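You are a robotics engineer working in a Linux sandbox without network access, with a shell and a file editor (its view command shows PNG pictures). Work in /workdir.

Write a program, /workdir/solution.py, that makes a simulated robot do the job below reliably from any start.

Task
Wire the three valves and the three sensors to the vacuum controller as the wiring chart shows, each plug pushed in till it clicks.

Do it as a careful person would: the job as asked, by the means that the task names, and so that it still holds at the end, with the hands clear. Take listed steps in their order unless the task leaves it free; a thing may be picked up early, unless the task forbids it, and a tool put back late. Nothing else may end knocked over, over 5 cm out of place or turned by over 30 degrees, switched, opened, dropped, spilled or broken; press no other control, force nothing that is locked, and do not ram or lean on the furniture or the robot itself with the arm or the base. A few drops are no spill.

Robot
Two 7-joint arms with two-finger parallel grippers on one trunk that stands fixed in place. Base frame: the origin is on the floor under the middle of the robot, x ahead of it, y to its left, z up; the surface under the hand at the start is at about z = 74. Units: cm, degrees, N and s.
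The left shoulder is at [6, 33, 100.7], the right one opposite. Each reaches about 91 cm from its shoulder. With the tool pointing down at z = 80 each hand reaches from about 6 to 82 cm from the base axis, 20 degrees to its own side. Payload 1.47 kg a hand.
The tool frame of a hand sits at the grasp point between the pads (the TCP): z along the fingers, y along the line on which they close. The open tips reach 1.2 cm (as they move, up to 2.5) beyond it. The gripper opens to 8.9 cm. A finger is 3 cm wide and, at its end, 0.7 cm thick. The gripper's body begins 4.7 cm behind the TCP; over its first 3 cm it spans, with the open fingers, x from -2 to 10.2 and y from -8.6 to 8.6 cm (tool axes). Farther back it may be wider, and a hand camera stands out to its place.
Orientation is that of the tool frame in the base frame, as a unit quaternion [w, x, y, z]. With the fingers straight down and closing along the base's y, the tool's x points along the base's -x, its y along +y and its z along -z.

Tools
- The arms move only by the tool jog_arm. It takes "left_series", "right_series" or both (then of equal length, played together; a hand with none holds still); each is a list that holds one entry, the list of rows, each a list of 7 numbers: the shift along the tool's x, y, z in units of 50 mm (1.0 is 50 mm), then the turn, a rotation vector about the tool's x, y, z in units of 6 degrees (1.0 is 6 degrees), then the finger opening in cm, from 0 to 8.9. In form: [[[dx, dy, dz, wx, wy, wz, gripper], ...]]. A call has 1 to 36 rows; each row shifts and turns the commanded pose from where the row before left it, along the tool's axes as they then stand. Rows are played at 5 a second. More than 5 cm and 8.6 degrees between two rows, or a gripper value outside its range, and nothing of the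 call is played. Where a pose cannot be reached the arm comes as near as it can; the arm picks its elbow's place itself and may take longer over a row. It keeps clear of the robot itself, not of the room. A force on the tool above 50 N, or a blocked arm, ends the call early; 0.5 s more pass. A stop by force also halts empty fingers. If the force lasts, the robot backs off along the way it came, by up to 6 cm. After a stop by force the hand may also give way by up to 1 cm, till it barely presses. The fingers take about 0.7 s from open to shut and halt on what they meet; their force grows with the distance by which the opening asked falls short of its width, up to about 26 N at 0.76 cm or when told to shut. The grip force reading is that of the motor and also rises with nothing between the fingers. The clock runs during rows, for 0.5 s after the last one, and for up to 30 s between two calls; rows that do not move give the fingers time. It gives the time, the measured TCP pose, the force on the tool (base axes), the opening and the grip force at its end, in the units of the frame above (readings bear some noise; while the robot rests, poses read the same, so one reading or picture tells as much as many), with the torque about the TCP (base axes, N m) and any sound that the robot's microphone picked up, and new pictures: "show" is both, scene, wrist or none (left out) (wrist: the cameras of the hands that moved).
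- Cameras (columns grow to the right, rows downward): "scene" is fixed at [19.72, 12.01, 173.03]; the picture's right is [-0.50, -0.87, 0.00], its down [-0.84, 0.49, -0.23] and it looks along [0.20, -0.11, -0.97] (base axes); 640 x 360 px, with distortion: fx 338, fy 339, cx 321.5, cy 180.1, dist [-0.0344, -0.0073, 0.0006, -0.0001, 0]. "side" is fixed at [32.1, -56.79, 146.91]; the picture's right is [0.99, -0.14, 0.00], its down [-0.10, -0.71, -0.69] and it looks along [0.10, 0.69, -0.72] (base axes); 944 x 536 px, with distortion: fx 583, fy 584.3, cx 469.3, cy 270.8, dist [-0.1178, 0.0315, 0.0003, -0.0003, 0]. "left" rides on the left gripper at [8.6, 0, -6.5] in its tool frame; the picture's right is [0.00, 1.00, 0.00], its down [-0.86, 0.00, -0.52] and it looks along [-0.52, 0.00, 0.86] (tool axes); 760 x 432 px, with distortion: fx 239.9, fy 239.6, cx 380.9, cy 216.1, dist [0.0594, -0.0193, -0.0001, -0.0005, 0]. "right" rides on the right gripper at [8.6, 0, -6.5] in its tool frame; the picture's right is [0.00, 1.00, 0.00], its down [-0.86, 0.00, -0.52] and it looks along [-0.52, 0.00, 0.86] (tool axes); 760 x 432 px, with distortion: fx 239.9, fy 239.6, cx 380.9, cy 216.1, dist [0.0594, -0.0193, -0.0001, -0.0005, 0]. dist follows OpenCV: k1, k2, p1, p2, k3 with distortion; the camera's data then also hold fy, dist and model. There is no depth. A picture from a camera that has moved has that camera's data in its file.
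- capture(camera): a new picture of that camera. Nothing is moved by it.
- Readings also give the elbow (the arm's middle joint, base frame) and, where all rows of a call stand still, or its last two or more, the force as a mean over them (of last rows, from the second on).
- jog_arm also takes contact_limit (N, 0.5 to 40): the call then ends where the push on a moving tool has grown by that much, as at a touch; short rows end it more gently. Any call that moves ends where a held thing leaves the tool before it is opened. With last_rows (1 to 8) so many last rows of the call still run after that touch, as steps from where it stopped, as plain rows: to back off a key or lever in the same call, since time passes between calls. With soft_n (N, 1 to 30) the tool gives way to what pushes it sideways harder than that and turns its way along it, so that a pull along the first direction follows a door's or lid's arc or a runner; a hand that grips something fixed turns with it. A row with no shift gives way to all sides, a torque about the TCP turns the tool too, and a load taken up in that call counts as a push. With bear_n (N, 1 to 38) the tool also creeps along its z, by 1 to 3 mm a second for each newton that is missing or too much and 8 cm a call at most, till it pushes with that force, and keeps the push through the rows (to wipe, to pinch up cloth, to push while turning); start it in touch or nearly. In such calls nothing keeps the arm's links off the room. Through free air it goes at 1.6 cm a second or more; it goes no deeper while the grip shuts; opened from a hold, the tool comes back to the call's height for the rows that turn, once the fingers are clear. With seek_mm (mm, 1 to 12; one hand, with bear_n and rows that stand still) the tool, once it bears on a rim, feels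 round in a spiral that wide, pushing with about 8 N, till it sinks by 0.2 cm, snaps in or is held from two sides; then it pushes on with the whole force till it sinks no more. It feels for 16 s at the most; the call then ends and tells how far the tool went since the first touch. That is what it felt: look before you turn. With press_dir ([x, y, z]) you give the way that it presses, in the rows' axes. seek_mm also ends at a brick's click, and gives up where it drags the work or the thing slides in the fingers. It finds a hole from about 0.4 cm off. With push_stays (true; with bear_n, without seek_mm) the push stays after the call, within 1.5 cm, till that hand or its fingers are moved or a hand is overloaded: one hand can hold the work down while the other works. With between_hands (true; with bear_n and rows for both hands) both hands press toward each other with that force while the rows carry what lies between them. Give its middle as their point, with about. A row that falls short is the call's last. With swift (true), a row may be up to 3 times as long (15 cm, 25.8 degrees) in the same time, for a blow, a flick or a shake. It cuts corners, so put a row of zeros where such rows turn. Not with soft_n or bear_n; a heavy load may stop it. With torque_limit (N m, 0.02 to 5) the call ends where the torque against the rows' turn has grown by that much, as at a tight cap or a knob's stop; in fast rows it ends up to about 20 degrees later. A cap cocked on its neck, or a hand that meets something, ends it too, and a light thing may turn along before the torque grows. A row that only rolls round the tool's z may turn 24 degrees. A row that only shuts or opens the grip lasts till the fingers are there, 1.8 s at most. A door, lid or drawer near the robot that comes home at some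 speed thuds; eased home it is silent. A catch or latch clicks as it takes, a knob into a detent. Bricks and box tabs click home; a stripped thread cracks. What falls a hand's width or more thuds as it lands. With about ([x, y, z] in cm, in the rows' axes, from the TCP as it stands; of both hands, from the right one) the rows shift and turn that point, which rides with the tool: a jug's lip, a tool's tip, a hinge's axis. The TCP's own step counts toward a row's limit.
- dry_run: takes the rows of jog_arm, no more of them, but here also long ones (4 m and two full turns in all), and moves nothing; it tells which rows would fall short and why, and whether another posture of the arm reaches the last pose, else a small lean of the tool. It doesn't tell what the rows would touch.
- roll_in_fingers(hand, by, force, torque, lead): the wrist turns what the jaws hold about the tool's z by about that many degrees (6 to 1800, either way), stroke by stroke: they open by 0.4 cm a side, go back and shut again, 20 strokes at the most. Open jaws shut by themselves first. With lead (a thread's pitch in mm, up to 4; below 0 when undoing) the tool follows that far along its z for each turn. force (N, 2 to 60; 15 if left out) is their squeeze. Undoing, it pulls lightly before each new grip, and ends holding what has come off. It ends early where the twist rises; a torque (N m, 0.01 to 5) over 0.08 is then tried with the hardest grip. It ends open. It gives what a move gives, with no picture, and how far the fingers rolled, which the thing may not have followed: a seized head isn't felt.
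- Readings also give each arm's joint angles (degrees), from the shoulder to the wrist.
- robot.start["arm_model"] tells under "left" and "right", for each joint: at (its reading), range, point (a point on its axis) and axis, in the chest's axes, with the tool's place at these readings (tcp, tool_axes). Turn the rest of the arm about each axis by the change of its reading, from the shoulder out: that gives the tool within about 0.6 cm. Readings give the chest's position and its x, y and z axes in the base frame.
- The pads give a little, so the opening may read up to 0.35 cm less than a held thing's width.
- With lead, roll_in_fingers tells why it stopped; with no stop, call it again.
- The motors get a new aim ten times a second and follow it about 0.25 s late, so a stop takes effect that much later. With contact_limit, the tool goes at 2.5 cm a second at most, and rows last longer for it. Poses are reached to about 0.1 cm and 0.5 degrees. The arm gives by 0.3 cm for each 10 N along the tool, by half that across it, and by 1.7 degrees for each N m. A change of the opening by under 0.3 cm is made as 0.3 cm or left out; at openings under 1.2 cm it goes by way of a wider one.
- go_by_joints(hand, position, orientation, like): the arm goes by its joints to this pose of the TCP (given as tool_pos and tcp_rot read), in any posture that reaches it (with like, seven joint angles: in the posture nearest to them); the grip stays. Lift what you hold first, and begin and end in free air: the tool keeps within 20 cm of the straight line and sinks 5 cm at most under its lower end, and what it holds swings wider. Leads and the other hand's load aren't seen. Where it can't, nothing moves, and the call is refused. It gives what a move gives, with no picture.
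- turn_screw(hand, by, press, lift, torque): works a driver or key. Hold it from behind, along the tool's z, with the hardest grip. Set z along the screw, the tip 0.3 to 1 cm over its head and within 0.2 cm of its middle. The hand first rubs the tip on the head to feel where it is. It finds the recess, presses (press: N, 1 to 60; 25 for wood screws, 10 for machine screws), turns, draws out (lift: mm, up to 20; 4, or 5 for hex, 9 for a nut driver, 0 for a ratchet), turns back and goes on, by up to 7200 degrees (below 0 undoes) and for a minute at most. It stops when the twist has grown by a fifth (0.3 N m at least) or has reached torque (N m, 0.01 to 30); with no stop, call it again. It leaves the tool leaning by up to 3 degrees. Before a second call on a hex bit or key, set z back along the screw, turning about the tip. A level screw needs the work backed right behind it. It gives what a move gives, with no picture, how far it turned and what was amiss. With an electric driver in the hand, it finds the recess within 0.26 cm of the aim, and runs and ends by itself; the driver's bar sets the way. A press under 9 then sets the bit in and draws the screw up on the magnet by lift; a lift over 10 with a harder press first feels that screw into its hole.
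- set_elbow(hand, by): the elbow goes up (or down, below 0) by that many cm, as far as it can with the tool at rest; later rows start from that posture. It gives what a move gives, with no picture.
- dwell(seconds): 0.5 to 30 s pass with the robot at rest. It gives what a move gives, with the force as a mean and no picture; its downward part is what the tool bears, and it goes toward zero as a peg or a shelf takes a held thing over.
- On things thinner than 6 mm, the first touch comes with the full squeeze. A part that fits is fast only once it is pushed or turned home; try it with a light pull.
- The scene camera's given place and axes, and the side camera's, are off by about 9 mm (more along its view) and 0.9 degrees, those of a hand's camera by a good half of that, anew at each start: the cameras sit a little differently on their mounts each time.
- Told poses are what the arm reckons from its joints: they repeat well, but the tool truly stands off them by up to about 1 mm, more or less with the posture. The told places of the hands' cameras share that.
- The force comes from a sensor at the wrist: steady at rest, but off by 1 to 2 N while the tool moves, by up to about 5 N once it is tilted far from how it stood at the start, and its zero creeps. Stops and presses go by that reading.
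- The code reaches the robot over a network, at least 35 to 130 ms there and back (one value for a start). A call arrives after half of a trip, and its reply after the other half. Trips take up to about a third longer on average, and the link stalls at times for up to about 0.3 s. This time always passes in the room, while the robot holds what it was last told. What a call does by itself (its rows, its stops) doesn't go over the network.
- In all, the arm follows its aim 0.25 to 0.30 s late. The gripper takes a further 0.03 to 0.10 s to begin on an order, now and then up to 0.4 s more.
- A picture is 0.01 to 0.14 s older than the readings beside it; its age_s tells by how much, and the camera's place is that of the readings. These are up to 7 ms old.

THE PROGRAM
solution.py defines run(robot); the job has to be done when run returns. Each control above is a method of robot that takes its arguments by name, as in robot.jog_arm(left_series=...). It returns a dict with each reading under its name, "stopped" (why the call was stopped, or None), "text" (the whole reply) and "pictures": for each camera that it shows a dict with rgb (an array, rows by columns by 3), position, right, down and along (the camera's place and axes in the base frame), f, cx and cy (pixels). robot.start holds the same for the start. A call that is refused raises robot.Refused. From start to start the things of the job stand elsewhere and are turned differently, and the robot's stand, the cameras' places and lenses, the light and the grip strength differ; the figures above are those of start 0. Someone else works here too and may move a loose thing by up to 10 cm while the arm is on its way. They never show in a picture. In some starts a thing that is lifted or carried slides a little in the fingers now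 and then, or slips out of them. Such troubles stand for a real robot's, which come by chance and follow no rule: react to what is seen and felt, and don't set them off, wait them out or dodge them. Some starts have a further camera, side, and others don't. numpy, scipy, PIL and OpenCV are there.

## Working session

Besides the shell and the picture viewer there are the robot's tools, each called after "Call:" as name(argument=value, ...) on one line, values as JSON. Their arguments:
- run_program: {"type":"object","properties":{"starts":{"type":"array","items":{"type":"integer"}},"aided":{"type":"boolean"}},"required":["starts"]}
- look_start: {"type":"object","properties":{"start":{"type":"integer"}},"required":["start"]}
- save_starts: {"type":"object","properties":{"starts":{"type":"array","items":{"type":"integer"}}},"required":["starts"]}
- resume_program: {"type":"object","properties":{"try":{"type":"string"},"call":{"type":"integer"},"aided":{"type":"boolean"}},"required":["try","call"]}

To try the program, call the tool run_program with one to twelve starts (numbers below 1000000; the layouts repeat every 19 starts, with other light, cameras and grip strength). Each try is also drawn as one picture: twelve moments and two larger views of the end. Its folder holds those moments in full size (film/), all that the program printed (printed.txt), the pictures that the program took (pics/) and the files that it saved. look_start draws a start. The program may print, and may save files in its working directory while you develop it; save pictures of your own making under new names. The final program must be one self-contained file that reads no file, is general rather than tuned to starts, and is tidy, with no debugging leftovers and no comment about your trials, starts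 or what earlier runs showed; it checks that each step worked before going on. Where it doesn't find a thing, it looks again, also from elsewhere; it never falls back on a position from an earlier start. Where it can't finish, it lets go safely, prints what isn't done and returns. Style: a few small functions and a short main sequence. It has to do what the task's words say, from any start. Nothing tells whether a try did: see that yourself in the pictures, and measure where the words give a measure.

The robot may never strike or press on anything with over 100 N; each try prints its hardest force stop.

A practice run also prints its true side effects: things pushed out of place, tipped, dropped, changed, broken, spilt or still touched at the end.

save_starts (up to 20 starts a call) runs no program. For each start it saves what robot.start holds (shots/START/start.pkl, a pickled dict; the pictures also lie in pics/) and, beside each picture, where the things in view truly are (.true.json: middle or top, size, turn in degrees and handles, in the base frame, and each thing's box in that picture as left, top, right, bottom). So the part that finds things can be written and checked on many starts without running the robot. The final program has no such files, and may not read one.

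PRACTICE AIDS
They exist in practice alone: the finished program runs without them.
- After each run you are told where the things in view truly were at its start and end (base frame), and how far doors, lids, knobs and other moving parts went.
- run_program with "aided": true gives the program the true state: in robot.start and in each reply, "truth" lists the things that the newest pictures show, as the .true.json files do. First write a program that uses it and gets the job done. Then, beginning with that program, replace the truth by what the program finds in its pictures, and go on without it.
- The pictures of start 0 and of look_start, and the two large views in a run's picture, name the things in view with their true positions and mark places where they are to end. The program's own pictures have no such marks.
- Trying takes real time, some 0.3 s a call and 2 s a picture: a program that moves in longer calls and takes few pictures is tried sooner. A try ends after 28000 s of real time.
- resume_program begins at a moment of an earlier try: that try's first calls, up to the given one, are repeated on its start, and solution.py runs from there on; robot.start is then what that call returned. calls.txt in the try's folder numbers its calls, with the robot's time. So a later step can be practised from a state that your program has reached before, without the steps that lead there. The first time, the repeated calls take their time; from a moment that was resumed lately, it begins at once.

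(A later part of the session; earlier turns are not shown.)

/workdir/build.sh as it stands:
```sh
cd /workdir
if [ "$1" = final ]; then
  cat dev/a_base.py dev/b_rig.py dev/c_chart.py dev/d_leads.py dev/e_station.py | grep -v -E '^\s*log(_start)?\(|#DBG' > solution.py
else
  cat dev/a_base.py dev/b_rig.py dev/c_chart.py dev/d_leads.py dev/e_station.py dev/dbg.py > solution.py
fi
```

View /workdir/v/z.png

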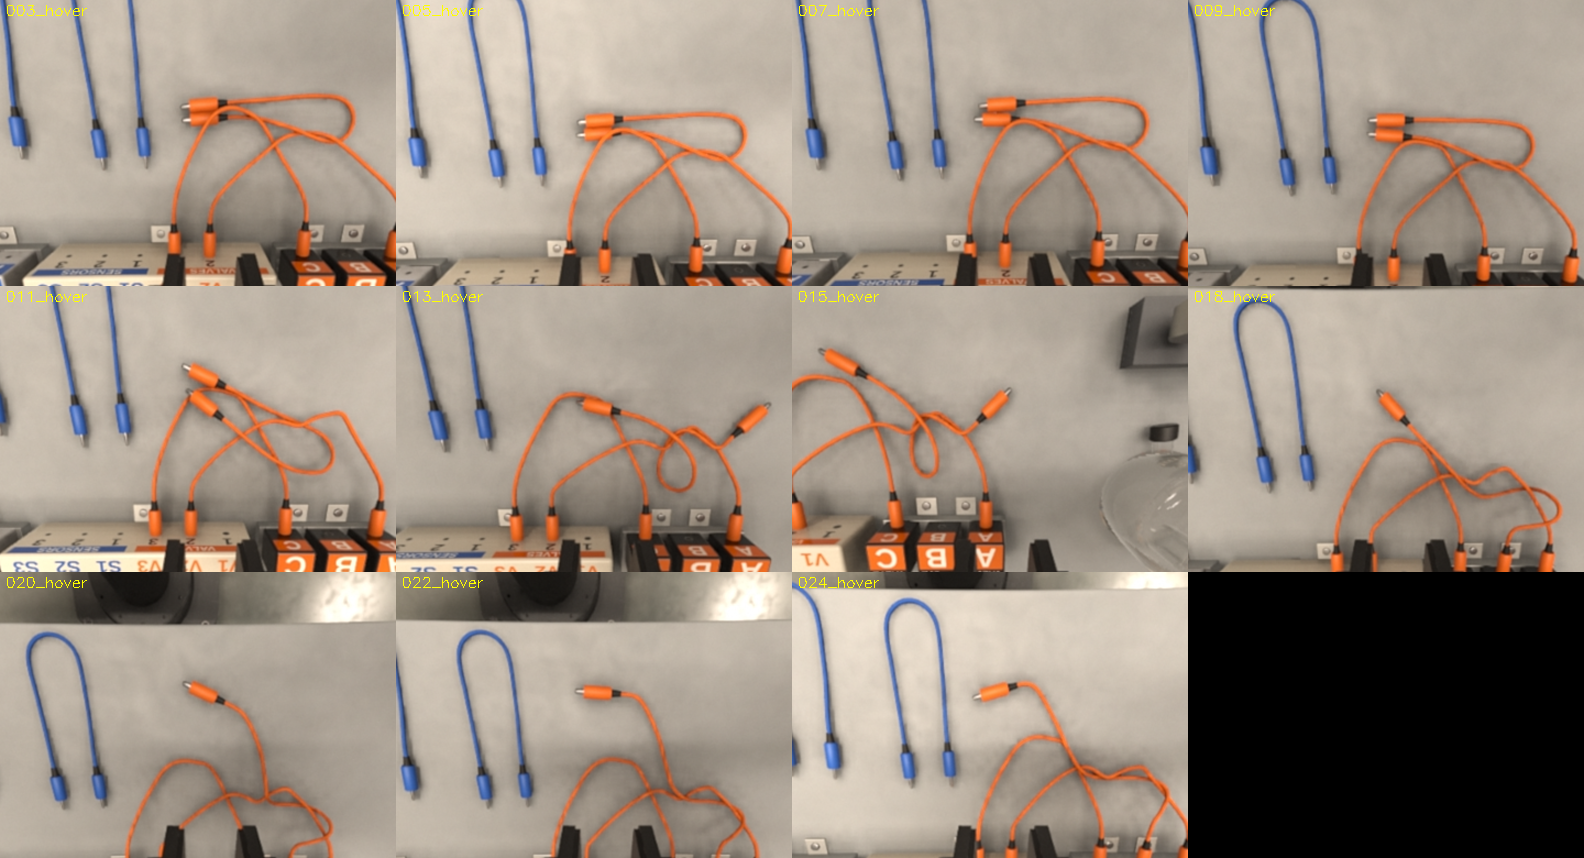

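```bash
cd /workdir/dev; ls; wc -l *.py; cat build.sh; cat a_base.py
```

```text
a_base.py
b_rig.py
c_chart.py
chart.py
core1.py
core2.py
core3.py
core4.py
d_leads.py
dbg.py
e1.py
e2.py
e3.py
e4.py
e5.py
e6.py
e7.py
e_station.py
lib0.py
old
  172 a_base.py
   91 b_rig.py
   61 c_chart.py
   53 chart.py
  119 core1.py
   71 core2.py
  118 core3.py
  270 core4.py
  150 d_leads.py
   51 dbg.py
   14 e1.py
   26 e2.py
   36 e3.py
   24 e4.py
   14 e5.py
   18 e6.py
   25 e7.py
  467 e_station.py
   45 lib0.py
 1825 total
"""Wires the valves and sensors to the vacuum controller as the chart shows.

The left hand does the orange leads, the right hand the blue ones. Lengths are in cm, angles in degrees.
"""
from collections import namedtuple
from itertools import combinations, permutations, product

import cv2
import numpy as np
from scipy import ndimage as ndi
from scipy.optimize import least_squares, minimize
from scipy.spatial.transform import Rotation

X, Y, Z = np.eye(3)
BENCH_Z = 74.0

# The socket row from left to right: valves A B C, controller V1 V2 V3 S1 S2 S3, sensors A B C.
SOCKET_Y = np.array([25.3, 20.6, 15.9, 9.5, 5.7, 1.9, -1.9, -5.7, -9.5, -15.9, -20.6, -25.3])
SOCKET_Z = 3.55

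# A plug: radius and half length of its body, and from its middle to where the cord begins; a cord's length.
PLUG_R, PLUG_HALF, TAIL, CORD = 0.65, 1.3, 2.5, 28.6

# The gripper: openings, an open fingertip in the tool frame, and heights of the TCP over the bench.
OPEN, AJAR, SHUT = 8.9, 2.1, 0.0
FINGERTIP = np.array([1.5, 4.87, 1.13])
GRASP_Z, CARRY_Z, CLEAR_Z = 2.65, 10.0, 22.0

Pose = namedtuple("Pose", "place yaw")
Plug = namedtuple("Plug", "place yaw cord")
Step = namedtuple("Step", "plug partner socket swing cost taken landing cord")
Way = namedtuple("Way", "cost goal pivot spin offset")
Shift = namedtuple("Shift", "cost goal grip height lift move spin")


class Stuck(Exception):
    """A part of the job cannot be done."""


# ---------------------------------------------------------------- geometry, cameras and arms

def turned(yaw):
    return Rotation.from_euler("z", yaw, degrees=True).as_matrix()


def down(yaw=0.0, pitch=0.0):
    """The tool's orientation with the fingers down."""
    return Rotation.from_euler("ZY", [yaw, pitch], degrees=True).as_matrix() @ np.diag([-1.0, 1.0, -1.0])


def heading(yaw):
    return np.stack([np.cos(np.radians(yaw)), np.sin(np.radians(yaw)), np.zeros_like(yaw, float)], -1)


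def yaw_of(way):
    return np.degrees(np.arctan2(way[1], way[0]))


def wrapped(angle):
    return (angle + 180) % 360 - 180


def slid(pose, by):
    return Pose(pose.place + by * heading(pose.yaw), pose.yaw)


def sheet(origin, right, below, width, height, scale):
    """A flat grid of points round the origin, scale of them to the cm."""
    u = np.arange(-round(width * scale / 2), round(width * scale / 2) + 1) / scale
    v = np.arange(-round(height * scale / 2), round(height * scale / 2) + 1) / scale
    return origin + u[None, :, None] * right + v[:, None, None] * below


def patch(u0, u1, v0, v1):
    """Points that fill a level rectangle, u along a pose's heading and v across it."""
    u, v = np.meshgrid(np.linspace(u0, u1, 2 + int((u1 - u0) * 6)), np.linspace(v0, v1, 2 + int((v1 - v0) * 6)))
    return np.stack([u.ravel(), v.ravel(), 0 * u.ravel()], -1)


class View:
    """A picture with its camera; mount is the camera's shift and turn from its told place."""

    def __init__(self, picture, mount):
        self.picture = picture
        told = np.array([picture["right"], picture["down"], picture["along"]], float).T
        self.axes = told @ Rotation.from_rotvec(mount[3:], degrees=True).as_matrix()
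        self.place = np.array(picture["position"], float) + told @ mount[:3]

    def project(self, points):
        p = self.picture
        c = (np.asarray(points, float) - self.place) @ self.axes
        x, y = np.moveaxis(c[..., :2] / np.maximum(c[..., 2:], 1e-3), -1, 0)
        k1, k2, p1, p2, k3 = p["dist"]
        r = np.minimum(x * x + y * y, 4.0)
        u = x * k + 2 * p1 * x * y + p2 * (r + 2 * x * x)
        v = y * k + 2 * p2 * x * y + p1 * (r + 2 * y * y)
        return np.stack([p["f"] * u + p["cx"], p["fy"] * v + p["cy"]], -1)

    def sample(self, image, points, outside=0.0):
        """The image's values where the points appear."""
        return ndi.map_coordinates(image, np.moveaxis(self.project(points)[..., ::-1], -1, 0), order=1, cval=outside)

    def mean(self, image, pose, points):
        return self.sample(image, pose.place[..., None, :] + points @ turned(pose.yaw).T).mean(-1)

    def grey(self):
        return self.picture["rgb"].mean(2).astype(np.float32)

    def balanced(self):
        rgb = self.picture["rgb"].astype(np.float32)
        return rgb / np.median(rgb[::4, ::4].reshape(-1, 3), 0)

    def tint(self):
        """Above zero where the picture is orange, below where it is blue."""
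        rgb = self.balanced()
        return (rgb[..., 0] - rgb[..., 2]) / (rgb[..., 0] + rgb[..., 2] + 0.2)

    def colour(self, sign):
        return np.clip((sign * self.tint() - 0.08) / 0.3, 0, 1)

    def coloured(self):
        return np.clip((abs(self.tint()) - 0.12) / 0.2, 0, 1)

    def black(self):
        rgb = self.balanced()
        return np.clip((0.75 - rgb.max(2) / cv2.GaussianBlur(np.clip(rgb.mean(2), 0.3, 1.3), (0, 0), 15)) / 0.4, 0, 1)


class Arm:
    """One arm: pos and rot are the measured pose, aim and aim_rot the commanded one that new rows add to."""

    def __init__(self, robot, side):
        self.robot, self.side, self.mount, self.grip = robot, side, np.zeros(6), OPEN
        self.read(robot.start)

    def read(self, reply):
        self.aim = self.pos = np.array(reply[self.side + "_tool_pos"], float)
        self.aim_rot = self.rot = Rotation.from_quat(np.roll(reply[self.side + "_tcp_rot"], -1)).as_matrix()
        self.force = np.array(reply[self.side + "_force"], float)
        self.width = reply[self.side + "_gripper_width"]
        self.elbow = reply[self.side + "_elbow"]  #DBG
        heard = "".join(line for line in reply["text"].splitlines() if line.startswith("heard"))
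        self.clicked = "snap" in heard or "click" in heard

    def move(self, pos, rot, grip=None, step=3.0, rest=0, loaded=False, **options):
        """Go straight to a pose; False if the call was stopped. Under load the tool stays behind its aim."""
        pos, self.grip = np.array(pos, float), self.grip if grip is None else grip
        shift, turn = pos - self.aim, Rotation.from_matrix(self.aim_rot.T @ rot).as_rotvec(degrees=True)
        n = int(min(36 - rest, np.ceil(max(np.linalg.norm(shift) / step, np.linalg.norm(turn) / 7, 1))))
        axes = [self.aim_rot @ Rotation.from_rotvec(turn * i / n, degrees=True).as_matrix() for i in range(n)]
        rows = [[*(shift @ a / n / 5).tolist(), *(turn / n / 6).tolist(), self.grip] for a in axes]
        rows += [[0.0] * 6 + [self.grip]] * rest
        reply = self.robot.jog_arm(**{self.side + "_series": [rows]}, **options)
        self.read(reply)
        if loaded and not reply["stopped"]:
            self.aim, self.aim_rot = pos, rot
        return not reply["stopped"]

    def set_grip(self, grip):
        self.move(self.aim, self.aim_rot, grip, rest=2)

    def take_posture(self, joints):
        """Keep the tool's pose but bring the joints near these angles."""
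        quat = np.roll(Rotation.from_matrix(self.rot).as_quat(), 1)
        self.read(self.robot.go_by_joints(hand=self.side, position=self.pos.tolist(), orientation=quat.tolist(), like=joints))

    def tilt_from(self, rot):
        return Rotation.from_matrix(self.rot @ rot.T).as_rotvec(degrees=True)

    def look(self):
        return View(self.robot.capture(camera=self.side)["pictures"][self.side], self.mount)cat: build.sh: No such file or directory
```

```bash
cd /workdir/dev; cat e_station.py
```

```text
# ---------------------------------------------------------------- one hand's work

ELBOW_OUT = [-118, 80, 139, 140, -44, 110, -145]
SEARCH_POSES = (33, 10, 100), (27, 4, 104), (40, 0, 104), (33, 18, 106)
SOCKET_POSES = (-9, 5, 12.5, -25), (-9, 17, 12.5, 0), (-4.2, 20.6, 6.5, 0), (-4.2, 13, 6.5, 0), (-4.2, 5.7, 6.5, 0)
CHART_POSES = (-2, 5, 17), (1, 0, 19), (1, 10, 17), (-4, -4, 19), (3, 5, 15)
SURVEY_POSES = (-13, 13, 27), (-12, 5, 25), (-12, 21, 25), (-10, 13, 22), (-15, 17, 30), (-15, 8, 30)


class Station:
    """One hand, the colour of its leads (sign: +1 orange, -1 blue) and the sockets as that hand measures them."""

    def __init__(self, robot, side, sign):
        self.arm, self.sign, self.name = Arm(robot, side), sign, "valve" if sign > 0 else "sensor"
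        self.pin = 1.0 if sign > 0 else 1.4
        self.bench, self.links, self.clicked, self.filled = BENCH_Z, None, [], []
        self.tried, self.must_shift, self.leg, self.chance = [], False, sign, np.random.default_rng(0)

    def at(self, ahead, left, up):
        """A point given from the middle of the socket row, and its height over the bench."""
        return self.row.place + turned(self.row.yaw) @ [ahead, left, up - SOCKET_Z]

    def over(self, point, height):
        return np.array([point[0], point[1], self.bench + height])

    def level(self, turn=0.0, pitch=0.0):
        return down(self.row.yaw + turn, pitch)

    def rise(self):
        """Let go and lift the hand clear, giving way to any cord that catches on a finger."""
        arm = self.arm
        arm.set_grip(max(arm.grip, AJAR))
        zero, rot, floor = arm.force, arm.rot, arm.pos[2]
        for _ in range(8):
            if arm.pos[2] > self.bench + CLEAR_Z - 1 or arm.move(self.over(arm.pos, CLEAR_Z), rot, step=0.6, contact_limit=5):
                return
            log('  RISE SNAG', arm.pos[2] - self.bench, arm.force - zero)
            way = arm.force - zero + self.chance.normal(size=3)
            eased = arm.pos + 2 * way / np.linalg.norm(way)
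            arm.move([*eased[:2], max(eased[2], floor + 2)], rot, 2 * AJAR + 1 - arm.grip, step=0.5, contact_limit=4)
        raise Stuck("a cord has caught on the hand")

    def park(self):
        """Take the hand aside, with the elbow out so that the wrist has room to turn inward."""
        self.rise()
        self.arm.move([30, 42 * self.sign, 102], down(), OPEN)
        self.arm.take_posture(ELBOW_OUT)

    def find_sockets(self):
        """Find the socket row, and with it how the hand's camera sits on its mount."""
        arm = self.arm
        for attempt, (x, y, z) in enumerate(SEARCH_POSES):
            arm.move([x, y * self.sign, z], down(0, -25), OPEN)
            self.row, pictures = spot_row(arm.look()), []
            if not self.row:
                continue
            for ahead, left, up, pitch in SOCKET_POSES:
                arm.move(self.at(ahead - 0.5 * attempt, left * self.sign, up + 0.5 * attempt), self.level(0, pitch))
                pictures.append(arm.look().picture)
            fit = calibrate(pictures, [arm.pos + arm.rot @ (FINGERTIP * [1, side, 1]) for side in (-1, 1)], self.row)
            arm.move(self.over(arm.pos, CLEAR_Z), self.level())
            if fit:
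                arm.mount, self.row, self.sockets = fit
                self.bench, self.ahead = self.row.place[2] - SOCKET_Z, heading(self.row.yaw)
                return
        raise Stuck("the sockets were not found")

    def find_links(self):
        """Read the chart that leans behind the controller."""
        points = sheet(self.at(20, 0, 13.5), -turned(self.row.yaw) @ Y, -0.3 * self.ahead - 0.954 * Z, 84, 40, 10)
        for ahead, left, up in CHART_POSES:
            self.arm.move(self.at(ahead, left * self.sign, up + SOCKET_Z), self.level(0, -50), OPEN)
            self.links = read_chart(self.arm.look(), self.sign, points)
            log('chart', self.links, pic='chart')
            if self.links:
                return
        raise Stuck("the chart could not be read")

    def seated(self, index):
        """The pose of a plug that is home in this socket."""
        return Pose(self.sockets[index] - PLUG_HALF * self.ahead, self.row.yaw)

    def loose_plugs(self, view, middle, width, depth, scale):
        places = sheet(self.over(middle, PLUG_R), -Y, -X, width, depth, scale)
        return find_plugs(view, self.sign, places[(places - self.row.place) @ self.ahead < -1.8])

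    def survey(self, attempt):
        """Look over the bench and check that the plugs that have clicked are still in."""
        ahead, left, up = SURVEY_POSES[attempt % len(SURVEY_POSES)]
        self.arm.move(self.at(ahead, left * self.sign, up), self.level(), AJAR)
        view = self.arm.look()
        self.filled = [i for i in self.clicked if view.mean(view.colour(self.sign), self.seated(i), BODY) > 0.6]
        log('survey', attempt, self.filled, np.array([view.mean(view.colour(self.sign), self.seated(i), BODY) for i in self.clicked]), 'WARN' * (self.filled != self.clicked), pic='survey')
        return view

    def leads(self, view, anchors, before):
        """The two ends of each unfinished lead in view, a plugged end first; before are the plugs of an earlier look.

        If it is unclear which plug belongs to that end, the next one is only shifted, to part the cords.
        """
        loose = 6 - len(self.filled)
        plugs = self.loose_plugs(view, self.at(-16, 15 * self.sign, 0), 68, 32, 4)[:loose]
        ends = [self.seated(i) for i in anchors] + plugs
        log('  plugs', len(plugs), loose, [(p.place[:2] - self.row.place[:2], int(p.yaw)) for p in plugs], 'WARN' * (len(plugs) < loose))
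        if not ends:
            return []
        misfits, cords = trace_cords(view, self.sign, ends, self.bench + 0.3)
        misfits -= 3 * np.array([[abreast(a, b) for b in ends] for a in ends])
        misfits[:len(anchors)] += [4 * any(alike(end, plug) for plug in before) for end in ends]
        misfits = np.pad(misfits, (0, loose - len(plugs)), constant_values=12)
        ranked = sorted((sum(misfits[pair] for pair in pairs), pairs) for pairs in pairings(list(range(len(misfits)))))
        least, pairs = ranked[0]
        unclear = any(total < least + 3 and other[0] != pairs[0] for total, other in ranked)
        self.must_shift |= bool(anchors) and unclear and len(self.tried) < 8
        log('  pairs', pairs, np.array([misfits[p] for p in pairs]), 'margin', min([t for t, q in ranked if q[0] != pairs[0]] + [99]) - least)
        return [lead_of(ends[a], cords[a, b], ends[b]) if b < len(ends) else lead_of(ends[a], cords[a, None]) for a, b in pairs if a < len(ends)]

    def first_step(self, lead, link, k):
        """What comes of beginning a lead with its plug k. Its partner stays behind, 8 to 16 cm to the side."""
        plug, side = lead[k], curl(lead[k])
        socket = link[int(side > 0)]
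        apart = (lead[1 - k].place - self.sockets[socket])[1] * side
        swing = 0 if apart > 11 else (70 if side == self.sign else 30) * side
        cost = (max(apart - 8, 3 * (4 - apart), 0) / 14) ** 2 + (side != self.sign) * (2.0 if swing else 0.3)
        landing = self.sockets[socket] - 9 * self.ahead + side * np.clip(apart, 8.5, 16) * Y
        taken = [slid(end, -by).place for end in lead for by in (0, 2)]
        return Step(plug, lead[1 - k], socket, swing, cost, taken, landing, hanging_cord(*self.sockets[list(link)], self.ahead))

    def choose(self, view, leads):
        """The step to go on with, so that few plugs come to lie under or against cords."""
        links = [link for link in self.links if link[0] not in self.filled]
        wired = [hanging_cord(*self.sockets[list(link)], self.ahead) for link in self.links if link not in links]
        steps = {(a, b, k): self.first_step(lead, link, k) for a, lead in enumerate(leads) for b, link in enumerate(links) for k in (0, 1)}
        coloured = view.coloured()
        crowding = {key: 20 * view.mean(coloured, step.plug, BESIDE) for key, step in steps.items()}

        def cost(keys):
            plan = [steps[key] for key in keys]
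            total = crowding[keys[0]] + sum(step.cost + sum(4 * nearness(step.landing, cord) for cord in wired) for step in plan)
            for step, later in combinations(plan, 2):
                total += 4 * nearness(later.landing, step.cord) + 3 * nearness(later.taken, step.cord) + 2 * nearness(step.landing, later.taken)
            return total

        orders = product(permutations(range(len(leads))), permutations(range(len(links))), product((0, 1), repeat=len(leads)))
        best = min((list(zip(*order)) for order in orders), key=cost)
        log('PLAN', [(steps[k].socket, int(steps[k].swing), (steps[k].plug.place - self.row.place)[:2].round(), round((steps[k].landing - self.row.place)[1])) for k in best], cost(best))
        return steps[best[0]]

    def intrusion(self, grip):
        """How deep the fingers would run into the plugs that stand out of the rig, or their linkage into the rig."""
        def depth(points, length, width):
            along, across, _ = abs((np.array(points) - grip.place) @ turned(grip.yaw)).T
            return np.minimum(length - along, width - across).max()

        plugs = [self.sockets[i] - d * self.ahead for i in self.filled + [5] * (self.sign < 0) for d in (1.5, 2.5, 3.5)]
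        face = [self.at(0, left, 0) for left in range(-28, 29)]
        return max(0, depth(face, 2.2, 7.0), depth(plugs + face, 2.4, 3.35))

    def pinch(self, grip, rot, height):
        """Come down with shut fingers, spread them close over the plug or cord, and close them on it."""
        arm = self.arm
        arm.move(self.over(grip.place, 16), rot, SHUT)
        if arm.move(self.over(grip.place, height + 1.7), rot, step=0.5, contact_limit=4):
            arm.set_grip(AJAR)
            arm.move(self.over(grip.place, height), rot, step=0.2, contact_limit=4)
        log('  pinch', arm.pos - self.over(grip.place, height), 'TOUCH' * bool(arm.pos[2] > self.bench + height + 0.15))
        if arm.pos[2] > self.bench + height + 0.5:
            return False
        arm.set_grip(SHUT)
        log('  width', arm.width, arm.force)
        return arm.width > 0.15

    def turn_to(self, place, turn):
        """Turn the hand over a place, counted toward the hand's own side; the turn reached, or None if it falls far short."""
        for _ in range(2 if -80 < turn < 176 else 0):
            self.arm.move(self.over(place, CLEAR_Z), self.level(turn * self.sign))
            short = self.arm.tilt_from(self.level(turn * self.sign))
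            log('  turn', turn, short, self.arm.elbow, level=1 if abs(short[2]) > 2 else 2)
            if np.linalg.norm(short) < 9:
                return turn + 1.5 * short[2] * self.sign
            self.park()

    def turn_of(self, pose):
        return wrapped(pose.yaw - self.row.yaw) * self.sign

    def pick(self, plug, partner=None):
        """Lift a plug by its body if it lies clear; if not, shift it to a clear place. True if it is in the hand.

        partner is the lead's other plug, if that is loose too.
        """
        self.arm.move(self.over(plug.place + 7 * self.ahead, CLEAR_Z), self.level(0, 12), AJAR)
        view = self.arm.look()
        near = self.loose_plugs(view, plug.place, 4, 4, 6)
        if near:
            plug = Plug(*min(near, key=lambda other: np.linalg.norm(other.place - plug.place)), plug.cord)
        elif np.mean(self.sign * view.sample(view.tint(), plug.cord[:NEAR]) > 0.15) > 0.6:
            log('hover HIDDEN')
            self.must_shift = True
        else:
            log('hover NOTHING', pic='hover')
            return False
        others = other_leads(view, plug)
        holds = [slid(plug, -back) for back in (0.9, 0.5, 1.3)]
        crowding = [view.mean(others, hold, FINGERS) + self.intrusion(hold) + 0.003 * (k > 0) for k, hold in enumerate(holds)]
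        hold, clear = holds[np.argmin(crowding)], min(crowding) < 0.015 + 0.003 * len(self.tried) and not self.must_shift
        log('hover', plug.place[:2] - self.row.place[:2], round(plug.yaw), 'crowding', 100 * np.array(crowding), 'pin', 100 * view.mean(others, plug, PIN), pic='hover', plug=plug)
        turn = self.turn_to(hold.place, self.turn_of(plug)) if clear else None
        if turn is not None:
            return self.lift(hold, self.level(turn * self.sign), view.mean(others, plug, PIN) > 0.04)
        if not partner:
            shifts = self.shifts(view, plug, self.bends(plug, *range(-45, -14, 5), *range(15, 101, 5)) + self.pulls(plug))
        elif view.mean(others * other_leads(view, partner), hold, FINGERS) + self.intrusion(hold) < 0.01 < min(crowding):
            self.leg = -self.leg
            plug = plug if curl(plug) == self.leg else partner
            shifts = self.shifts(view, plug, self.bends(plug, *range(35, 91, 5)), 5)
        else:
            shifts = self.shifts(view, plug, self.slides(plug))
        p = min(shifts, key=lambda shift: shift.cost)  #DBG
        log('  SHIFT', 'grip', (p.grip.place - plug.place) @ turned(plug.yaw), 'move', p.move[:2], 'spin', int(p.spin), 'lift', p.lift, 'cost', p.cost)
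        self.slide(min(shifts, key=lambda shift: shift.cost))
        return False

    def lift(self, hold, rot, covered):
        """Grasp a plug and raise it; one whose pin is covered by a cord is drawn back first."""
        arm = self.arm
        if not (self.pinch(hold, rot, GRASP_Z) and 1.1 < arm.width < 1.45):
            log('  BADGRASP')
            self.must_shift = True
            self.rise()
            return False
        self.drop, self.source = arm.pos[2] - self.bench - PLUG_R, (arm.pos, rot)
        drawn = not covered or self.carry(arm.pos + 0.3 * Z - 2.5 * heading(hold.yaw), rot)
        if drawn and self.carry(self.over(arm.pos, CARRY_Z), rot):
            return True
        log('  LIFT STOPPED', arm.pos[2] - self.bench, arm.force, arm.width)
        self.put_back()
        return False

    def slides(self, plug):
        """The ways to move a plug straight over the bench; one that points far off is turned too."""
        spin = 0 if -35 < self.turn_of(plug) < 110 else -self.sign * np.clip(self.turn_of(plug), -80, 80)
        offsets = [offset for offset in sheet(np.zeros(3), X, Y, 24, 24, 0.7).reshape(-1, 3) if np.linalg.norm(offset) > 3]
        return [Way(0.02 * np.linalg.norm(offset), Pose(plug.place + offset, plug.yaw + spin), plug.place, spin, offset) for offset in offsets]

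    def pulls(self, plug):
        """The slides that neither tighten a cord's bend nor draw it taut, its other end being plugged in."""
        span = plug.cord[0] - plug.cord[-1]
        ways = [way for way in self.slides(plug) if way.offset @ span > -np.linalg.norm(span)]
        return [way._replace(cost=way.cost + 0.3) for way in ways if np.linalg.norm(span + way.offset) < CORD - 5]

    def bends(self, plug, *angles):
        """The ways to turn a plug's leg about the cord's bend, which opens by one of the angles.

        The cord springs back, most of all when its bend is tightened, so the hand turns it further.
        """
        pivot, opening, ways = plug.cord[30], -curl(plug), []
        for angle in angles:
            goal = Pose(pivot + turned(angle * opening) @ (plug.place - pivot), plug.yaw + angle * opening)
            spin = (angle + (5 if angle > 0 else -25) + 3 * np.sign(angle) * min(len(self.tried), 4)) * opening
            ways.append(Way(0.004 * abs(spin) + 0.5 * (angle < 0), goal, pivot, spin, np.zeros(3)))
        return ways

    def shifts(self, view, plug, ways, lift=0.6):
        """The grips and moves that take a plug to a clear place by one of the ways."""
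        others = other_leads(view, plug)
        places = sheet(plug.place, Y, X, 56, 56, 4)
        room = ndi.distance_transform_edt(view.sample(ndi.maximum_filter(others, 2), places) < 0.5) / 4

        def lack(points, needed):
            found = ndi.map_coordinates(room, 4 * (np.reshape(points, (-1, 3)) - places[0, 0])[:, :2].T, order=1)
            return max(needed - found.min(), 0)

        def goal_cost(goal):
            ahead, left, _ = (goal.place - self.row.place) @ turned(self.row.yaw)
            turn = self.turn_of(goal)
            excess = ahead + 8, -21 - ahead, abs(left) - 30, -left * self.sign, (-55 - turn) / 20, (turn - 130) / 20
            repeats = sum(nearness(goal.place, old.goal.place) for old in self.tried)
            return 0.5 * lack(slid(goal, -0.3).place, 4) + np.maximum(excess, 0).sum() + 0.5 * repeats

        ways = sorted((way._replace(cost=way.cost + goal_cost(way.goal)) for way in ways), key=lambda way: way.cost)[:60]
        shifts = []
        for grip in grips_along(view, plug):
            clutter, off = view.mean(others, grip, FINGERS), np.linalg.norm(grip.place - slid(plug, -0.5).place)
            repeats = sum(nearness(grip.place, old.grip.place) for old in self.tried)
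            grip_cost = 15 * clutter + 3 * self.intrusion(grip) + 0.04 * off + 0.5 * repeats
            height = GRASP_Z + 0.3 * (off < 1.8 and clutter > 0.01)
            for way in ways:
                move = way.pivot + turned(way.spin) @ (grip.place - way.pivot) + way.offset - grip.place
                path_cost = 0.3 * lack(grip.place + np.outer(np.linspace(0.2, 1, 12), move), 2.2)
                shifts.append(Shift(way.cost + grip_cost + path_cost, way.goal, grip, height, lift, move, way.spin))
        return shifts

    def slide(self, shift):
        """Pinch a plug or its cord, with the hand whichever way round leaves the wrist room, and move it over the bench."""
        arm, grip, spin = self.arm, shift.grip, shift.spin * self.sign
        turns = self.turn_of(grip), wrapped(self.turn_of(grip) + 180)
        for turn in sorted(turns, key=lambda turn: not -65 < turn + spin < 175):
            end = min(turn + spin, 175)
            if -80 < turn and end < -20:
                end = self.turn_to(grip.place + shift.move, max(end, -79))
            turn = None if end is None else self.turn_to(grip.place, turn)
            if turn is not None:
                break
        if turn is not None and self.pinch(grip, self.level(turn * self.sign), shift.height):
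            start = self.over(arm.pos, GRASP_Z + shift.lift)
            arm.move(start, arm.rot, step=0.3, contact_limit=4)
            arm.move(start + shift.move, self.level(end * self.sign), step=0.35, contact_limit=3.5)
            log('  shifted', arm.pos - start, turn, spin, arm.tilt_from(self.level(turn * self.sign))[2] * self.sign, arm.width, arm.force)
            arm.move(self.over(arm.pos, GRASP_Z + 0.6), arm.rot, step=0.3, contact_limit=4)
        self.tried.append(shift)
        self.must_shift = False
        self.rise()

    def carry(self, pos, rot):
        """Take the held plug along gently; False if it snags or is lost."""
        return self.arm.move(pos, rot, step=0.6, contact_limit=5) and self.arm.width > 1.0

    def put_back(self):
        arm, (pos, rot) = self.arm, self.source
        log('  PUTBACK', arm.width)
        if arm.width > 1.0:
            if np.linalg.norm((arm.pos - pos)[:2]) > 1:
                self.carry(self.over(arm.pos, CARRY_Z), arm.rot)
                self.carry(self.over(pos, CARRY_Z), rot)
            self.carry(self.over(arm.pos, GRASP_Z + 0.3), arm.rot)
        self.must_shift = True
        self.rise()

    def held_ahead(self):
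        """How far the held plug's middle is ahead of the TCP; None if the plug is missing or hangs askew."""
        arm = self.arm
        view = arm.look()
        points = sheet(arm.pos + arm.rot @ [-1, 0, self.drop - 0.6], -arm.rot @ X, arm.rot @ Y, 8, 0.3, 50)
        line = view.sample(view.colour(self.sign), points).mean(0) > 0.5
        labels, runs = ndi.label(line)
        run = np.nonzero(labels == np.bincount(labels[line]).argmax())[0] / 50 - 3 if runs else [0]
        log('inhand', run[0], run[-1], run[-1] - run[0], arm.width, pic='hand', drop=self.drop, arm=arm)
        return (run[0] + run[-1]) / 2 + 0.25 if 2.4 < run[-1] - run[0] < 3.8 else None

    def press(self, home, zero, shallow):
        """Push toward home in short steps that give way to side forces and tilt; True at the click.

        The full force is used only within shallow of home, where the pin has to be in its hole.
        """
        arm = self.arm
        for _ in range(30):
            force = arm.force - zero
            push, gap = -force @ self.ahead, (home - arm.pos) @ self.ahead
            if push > (18 if gap > shallow else 38) or gap < -0.5:
                break
            advance = 0.25 + max(0, gap - self.pin - 0.15) * (push < 1.5)
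            shift = advance * self.ahead + 0.035 * (force + push * self.ahead) + 0.04 * (push > 1.5) * Z
            righted = Rotation.from_rotvec(-0.7 * arm.tilt_from(self.level()), degrees=True).as_matrix() @ arm.aim_rot
            moved = arm.move(arm.aim + shift, righted, loaded=True)
            log('     p', arm.pos - home, arm.force - zero, arm.tilt_from(self.level()), arm.width, arm.clicked, level=2)
            if arm.clicked or not moved:
                break
        clicked = arm.clicked
        log('  press', clicked, arm.pos - home, arm.force - zero, 'peak', push)
        arm.move(arm.pos, self.level())
        return clicked or arm.clicked

    def feel_in(self, home, zero):
        """Feel for the hole round the place where the pin has met the rim, then press."""
        arm = self.arm
        arm.move(home - (self.pin + 0.4) * self.ahead, self.level())
        arm.move(arm.aim, arm.aim_rot, rest=8, bear_n=9, press_dir=[-1, 0, 0], seek_mm=5)
        log('  SEEK', arm.pos - home, arm.force, arm.tilt_from(self.level()), arm.clicked)
        return arm.clicked or self.press(home, zero, self.pin - 0.3)

    def shove(self, index, zero):
        """Push a plug that sits in its socket's mouth home from behind, with the fingers shut round its sleeve."""
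        arm = self.arm
        home = self.sockets[index] + (self.drop - 0.3) * Z - (2 * PLUG_HALF + 1.5) * self.ahead
        arm.set_grip(AJAR)
        arm.move(home - (self.pin + 0.2) * self.ahead, self.level(), step=0.5, contact_limit=5)
        arm.set_grip(SHUT)
        log('  SHOVE', arm.width, arm.force)
        return self.press(home, zero, self.pin + 1)

    def mate(self, index):
        """Line the held plug up with the socket before it and push it in; True at the click."""
        arm, reach = self.arm, self.held_ahead()
        if reach is None or not 0.3 < reach < 1.9:
            log('  BADHOLD')
            return False
        home = self.sockets[index] + self.drop * Z - (reach + PLUG_HALF) * self.ahead
        start = home - (self.pin + 0.4) * self.ahead
        for _ in range(3):
            arm.move(start, self.level())
            if np.linalg.norm((start - arm.pos)[1:]) < 0.06:
                break
        zero = arm.force
        if self.press(home, zero, self.pin - 0.3):
            return True
        if (home - arm.pos) @ self.ahead > self.pin - 0.3 and self.feel_in(home, zero):
            return True
        reach = self.held_ahead()
        entered = reach is not None and (self.sockets[index] - arm.pos) @ self.ahead - reach - PLUG_HALF < self.pin - 0.3
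        return entered and self.shove(index, zero)

    def insert(self, index, swing):
        """Carry the held plug to a socket and plug it in; if that fails, put it back."""
        before = self.sockets[index] + self.drop * Z - (2 * PLUG_HALF + self.pin + 0.8) * self.ahead
        above = self.over(before, CARRY_Z)
        if swing:
            self.carry(above, self.level(swing))
        arrived = self.carry(above, self.level()) and self.carry(before, self.level())
        log('  carried', self.arm.pos - before, self.arm.force, self.arm.width, 'CARRY STOPPED' * (not arrived))
        if arrived and self.mate(index):
            self.clicked = sorted({*self.clicked, index})
            self.rise()
            log('INSERT', index, True, 'time', DBG['t'])
            return True
        if arrived:
            self.carry(before, self.level())
        self.put_back()
        return False

    def wire(self):
        """Plug in end after end, looking anew each time, until all six sockets are filled."""
        failures, before = 0, []
        for _ in range(70):
            view = self.survey(failures)
            if len(self.filled) == 6:
                return
            if failures > 19:
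                break
            begun = [(a, b) for link in self.links for a, b in permutations(link) if a in self.filled and b not in self.filled]
            leads, done = self.leads(view, [a for a, _ in begun], before), False
            if begun:
                log('SECOND', begun[0][0], (leads[0][1].place - self.row.place)[:2].round(), int(leads[0][1].yaw))
                done = self.pick(leads[0][1]) and self.insert(begun[0][1], 0)
            elif leads:
                before, step = [plug for lead in leads for plug in lead], self.choose(view, leads)
                done = self.pick(step.plug, step.partner) and self.insert(step.socket, step.swing)
            failures, self.tried = (0, []) if done else (failures + 1, self.tried)
        raise Stuck(f"{6 - len(self.filled)} of their 6 plugs are not in")

    def work(self):
        """Do what is left of this hand's part; False, with the reason printed, if it cannot be finished."""
        try:
            try:
                if not self.links:
                    self.find_sockets()
                    self.find_links()
                self.wire()
            finally:
                self.park()
        except (Stuck, self.arm.robot.Refused) as trouble:
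            log('FAIL', trouble)
            print(f"The {self.name}s are not wired: {trouble}")
            return False
        return True


def run(robot):
    log_start(robot)
    valves, sensors = Station(robot, "left", 1), Station(robot, "right", -1)
    valves.park()
    sensors.park()
    valves_wired = valves.work()
    sensors.work()
    if valves_wired:
        valves.work()
```

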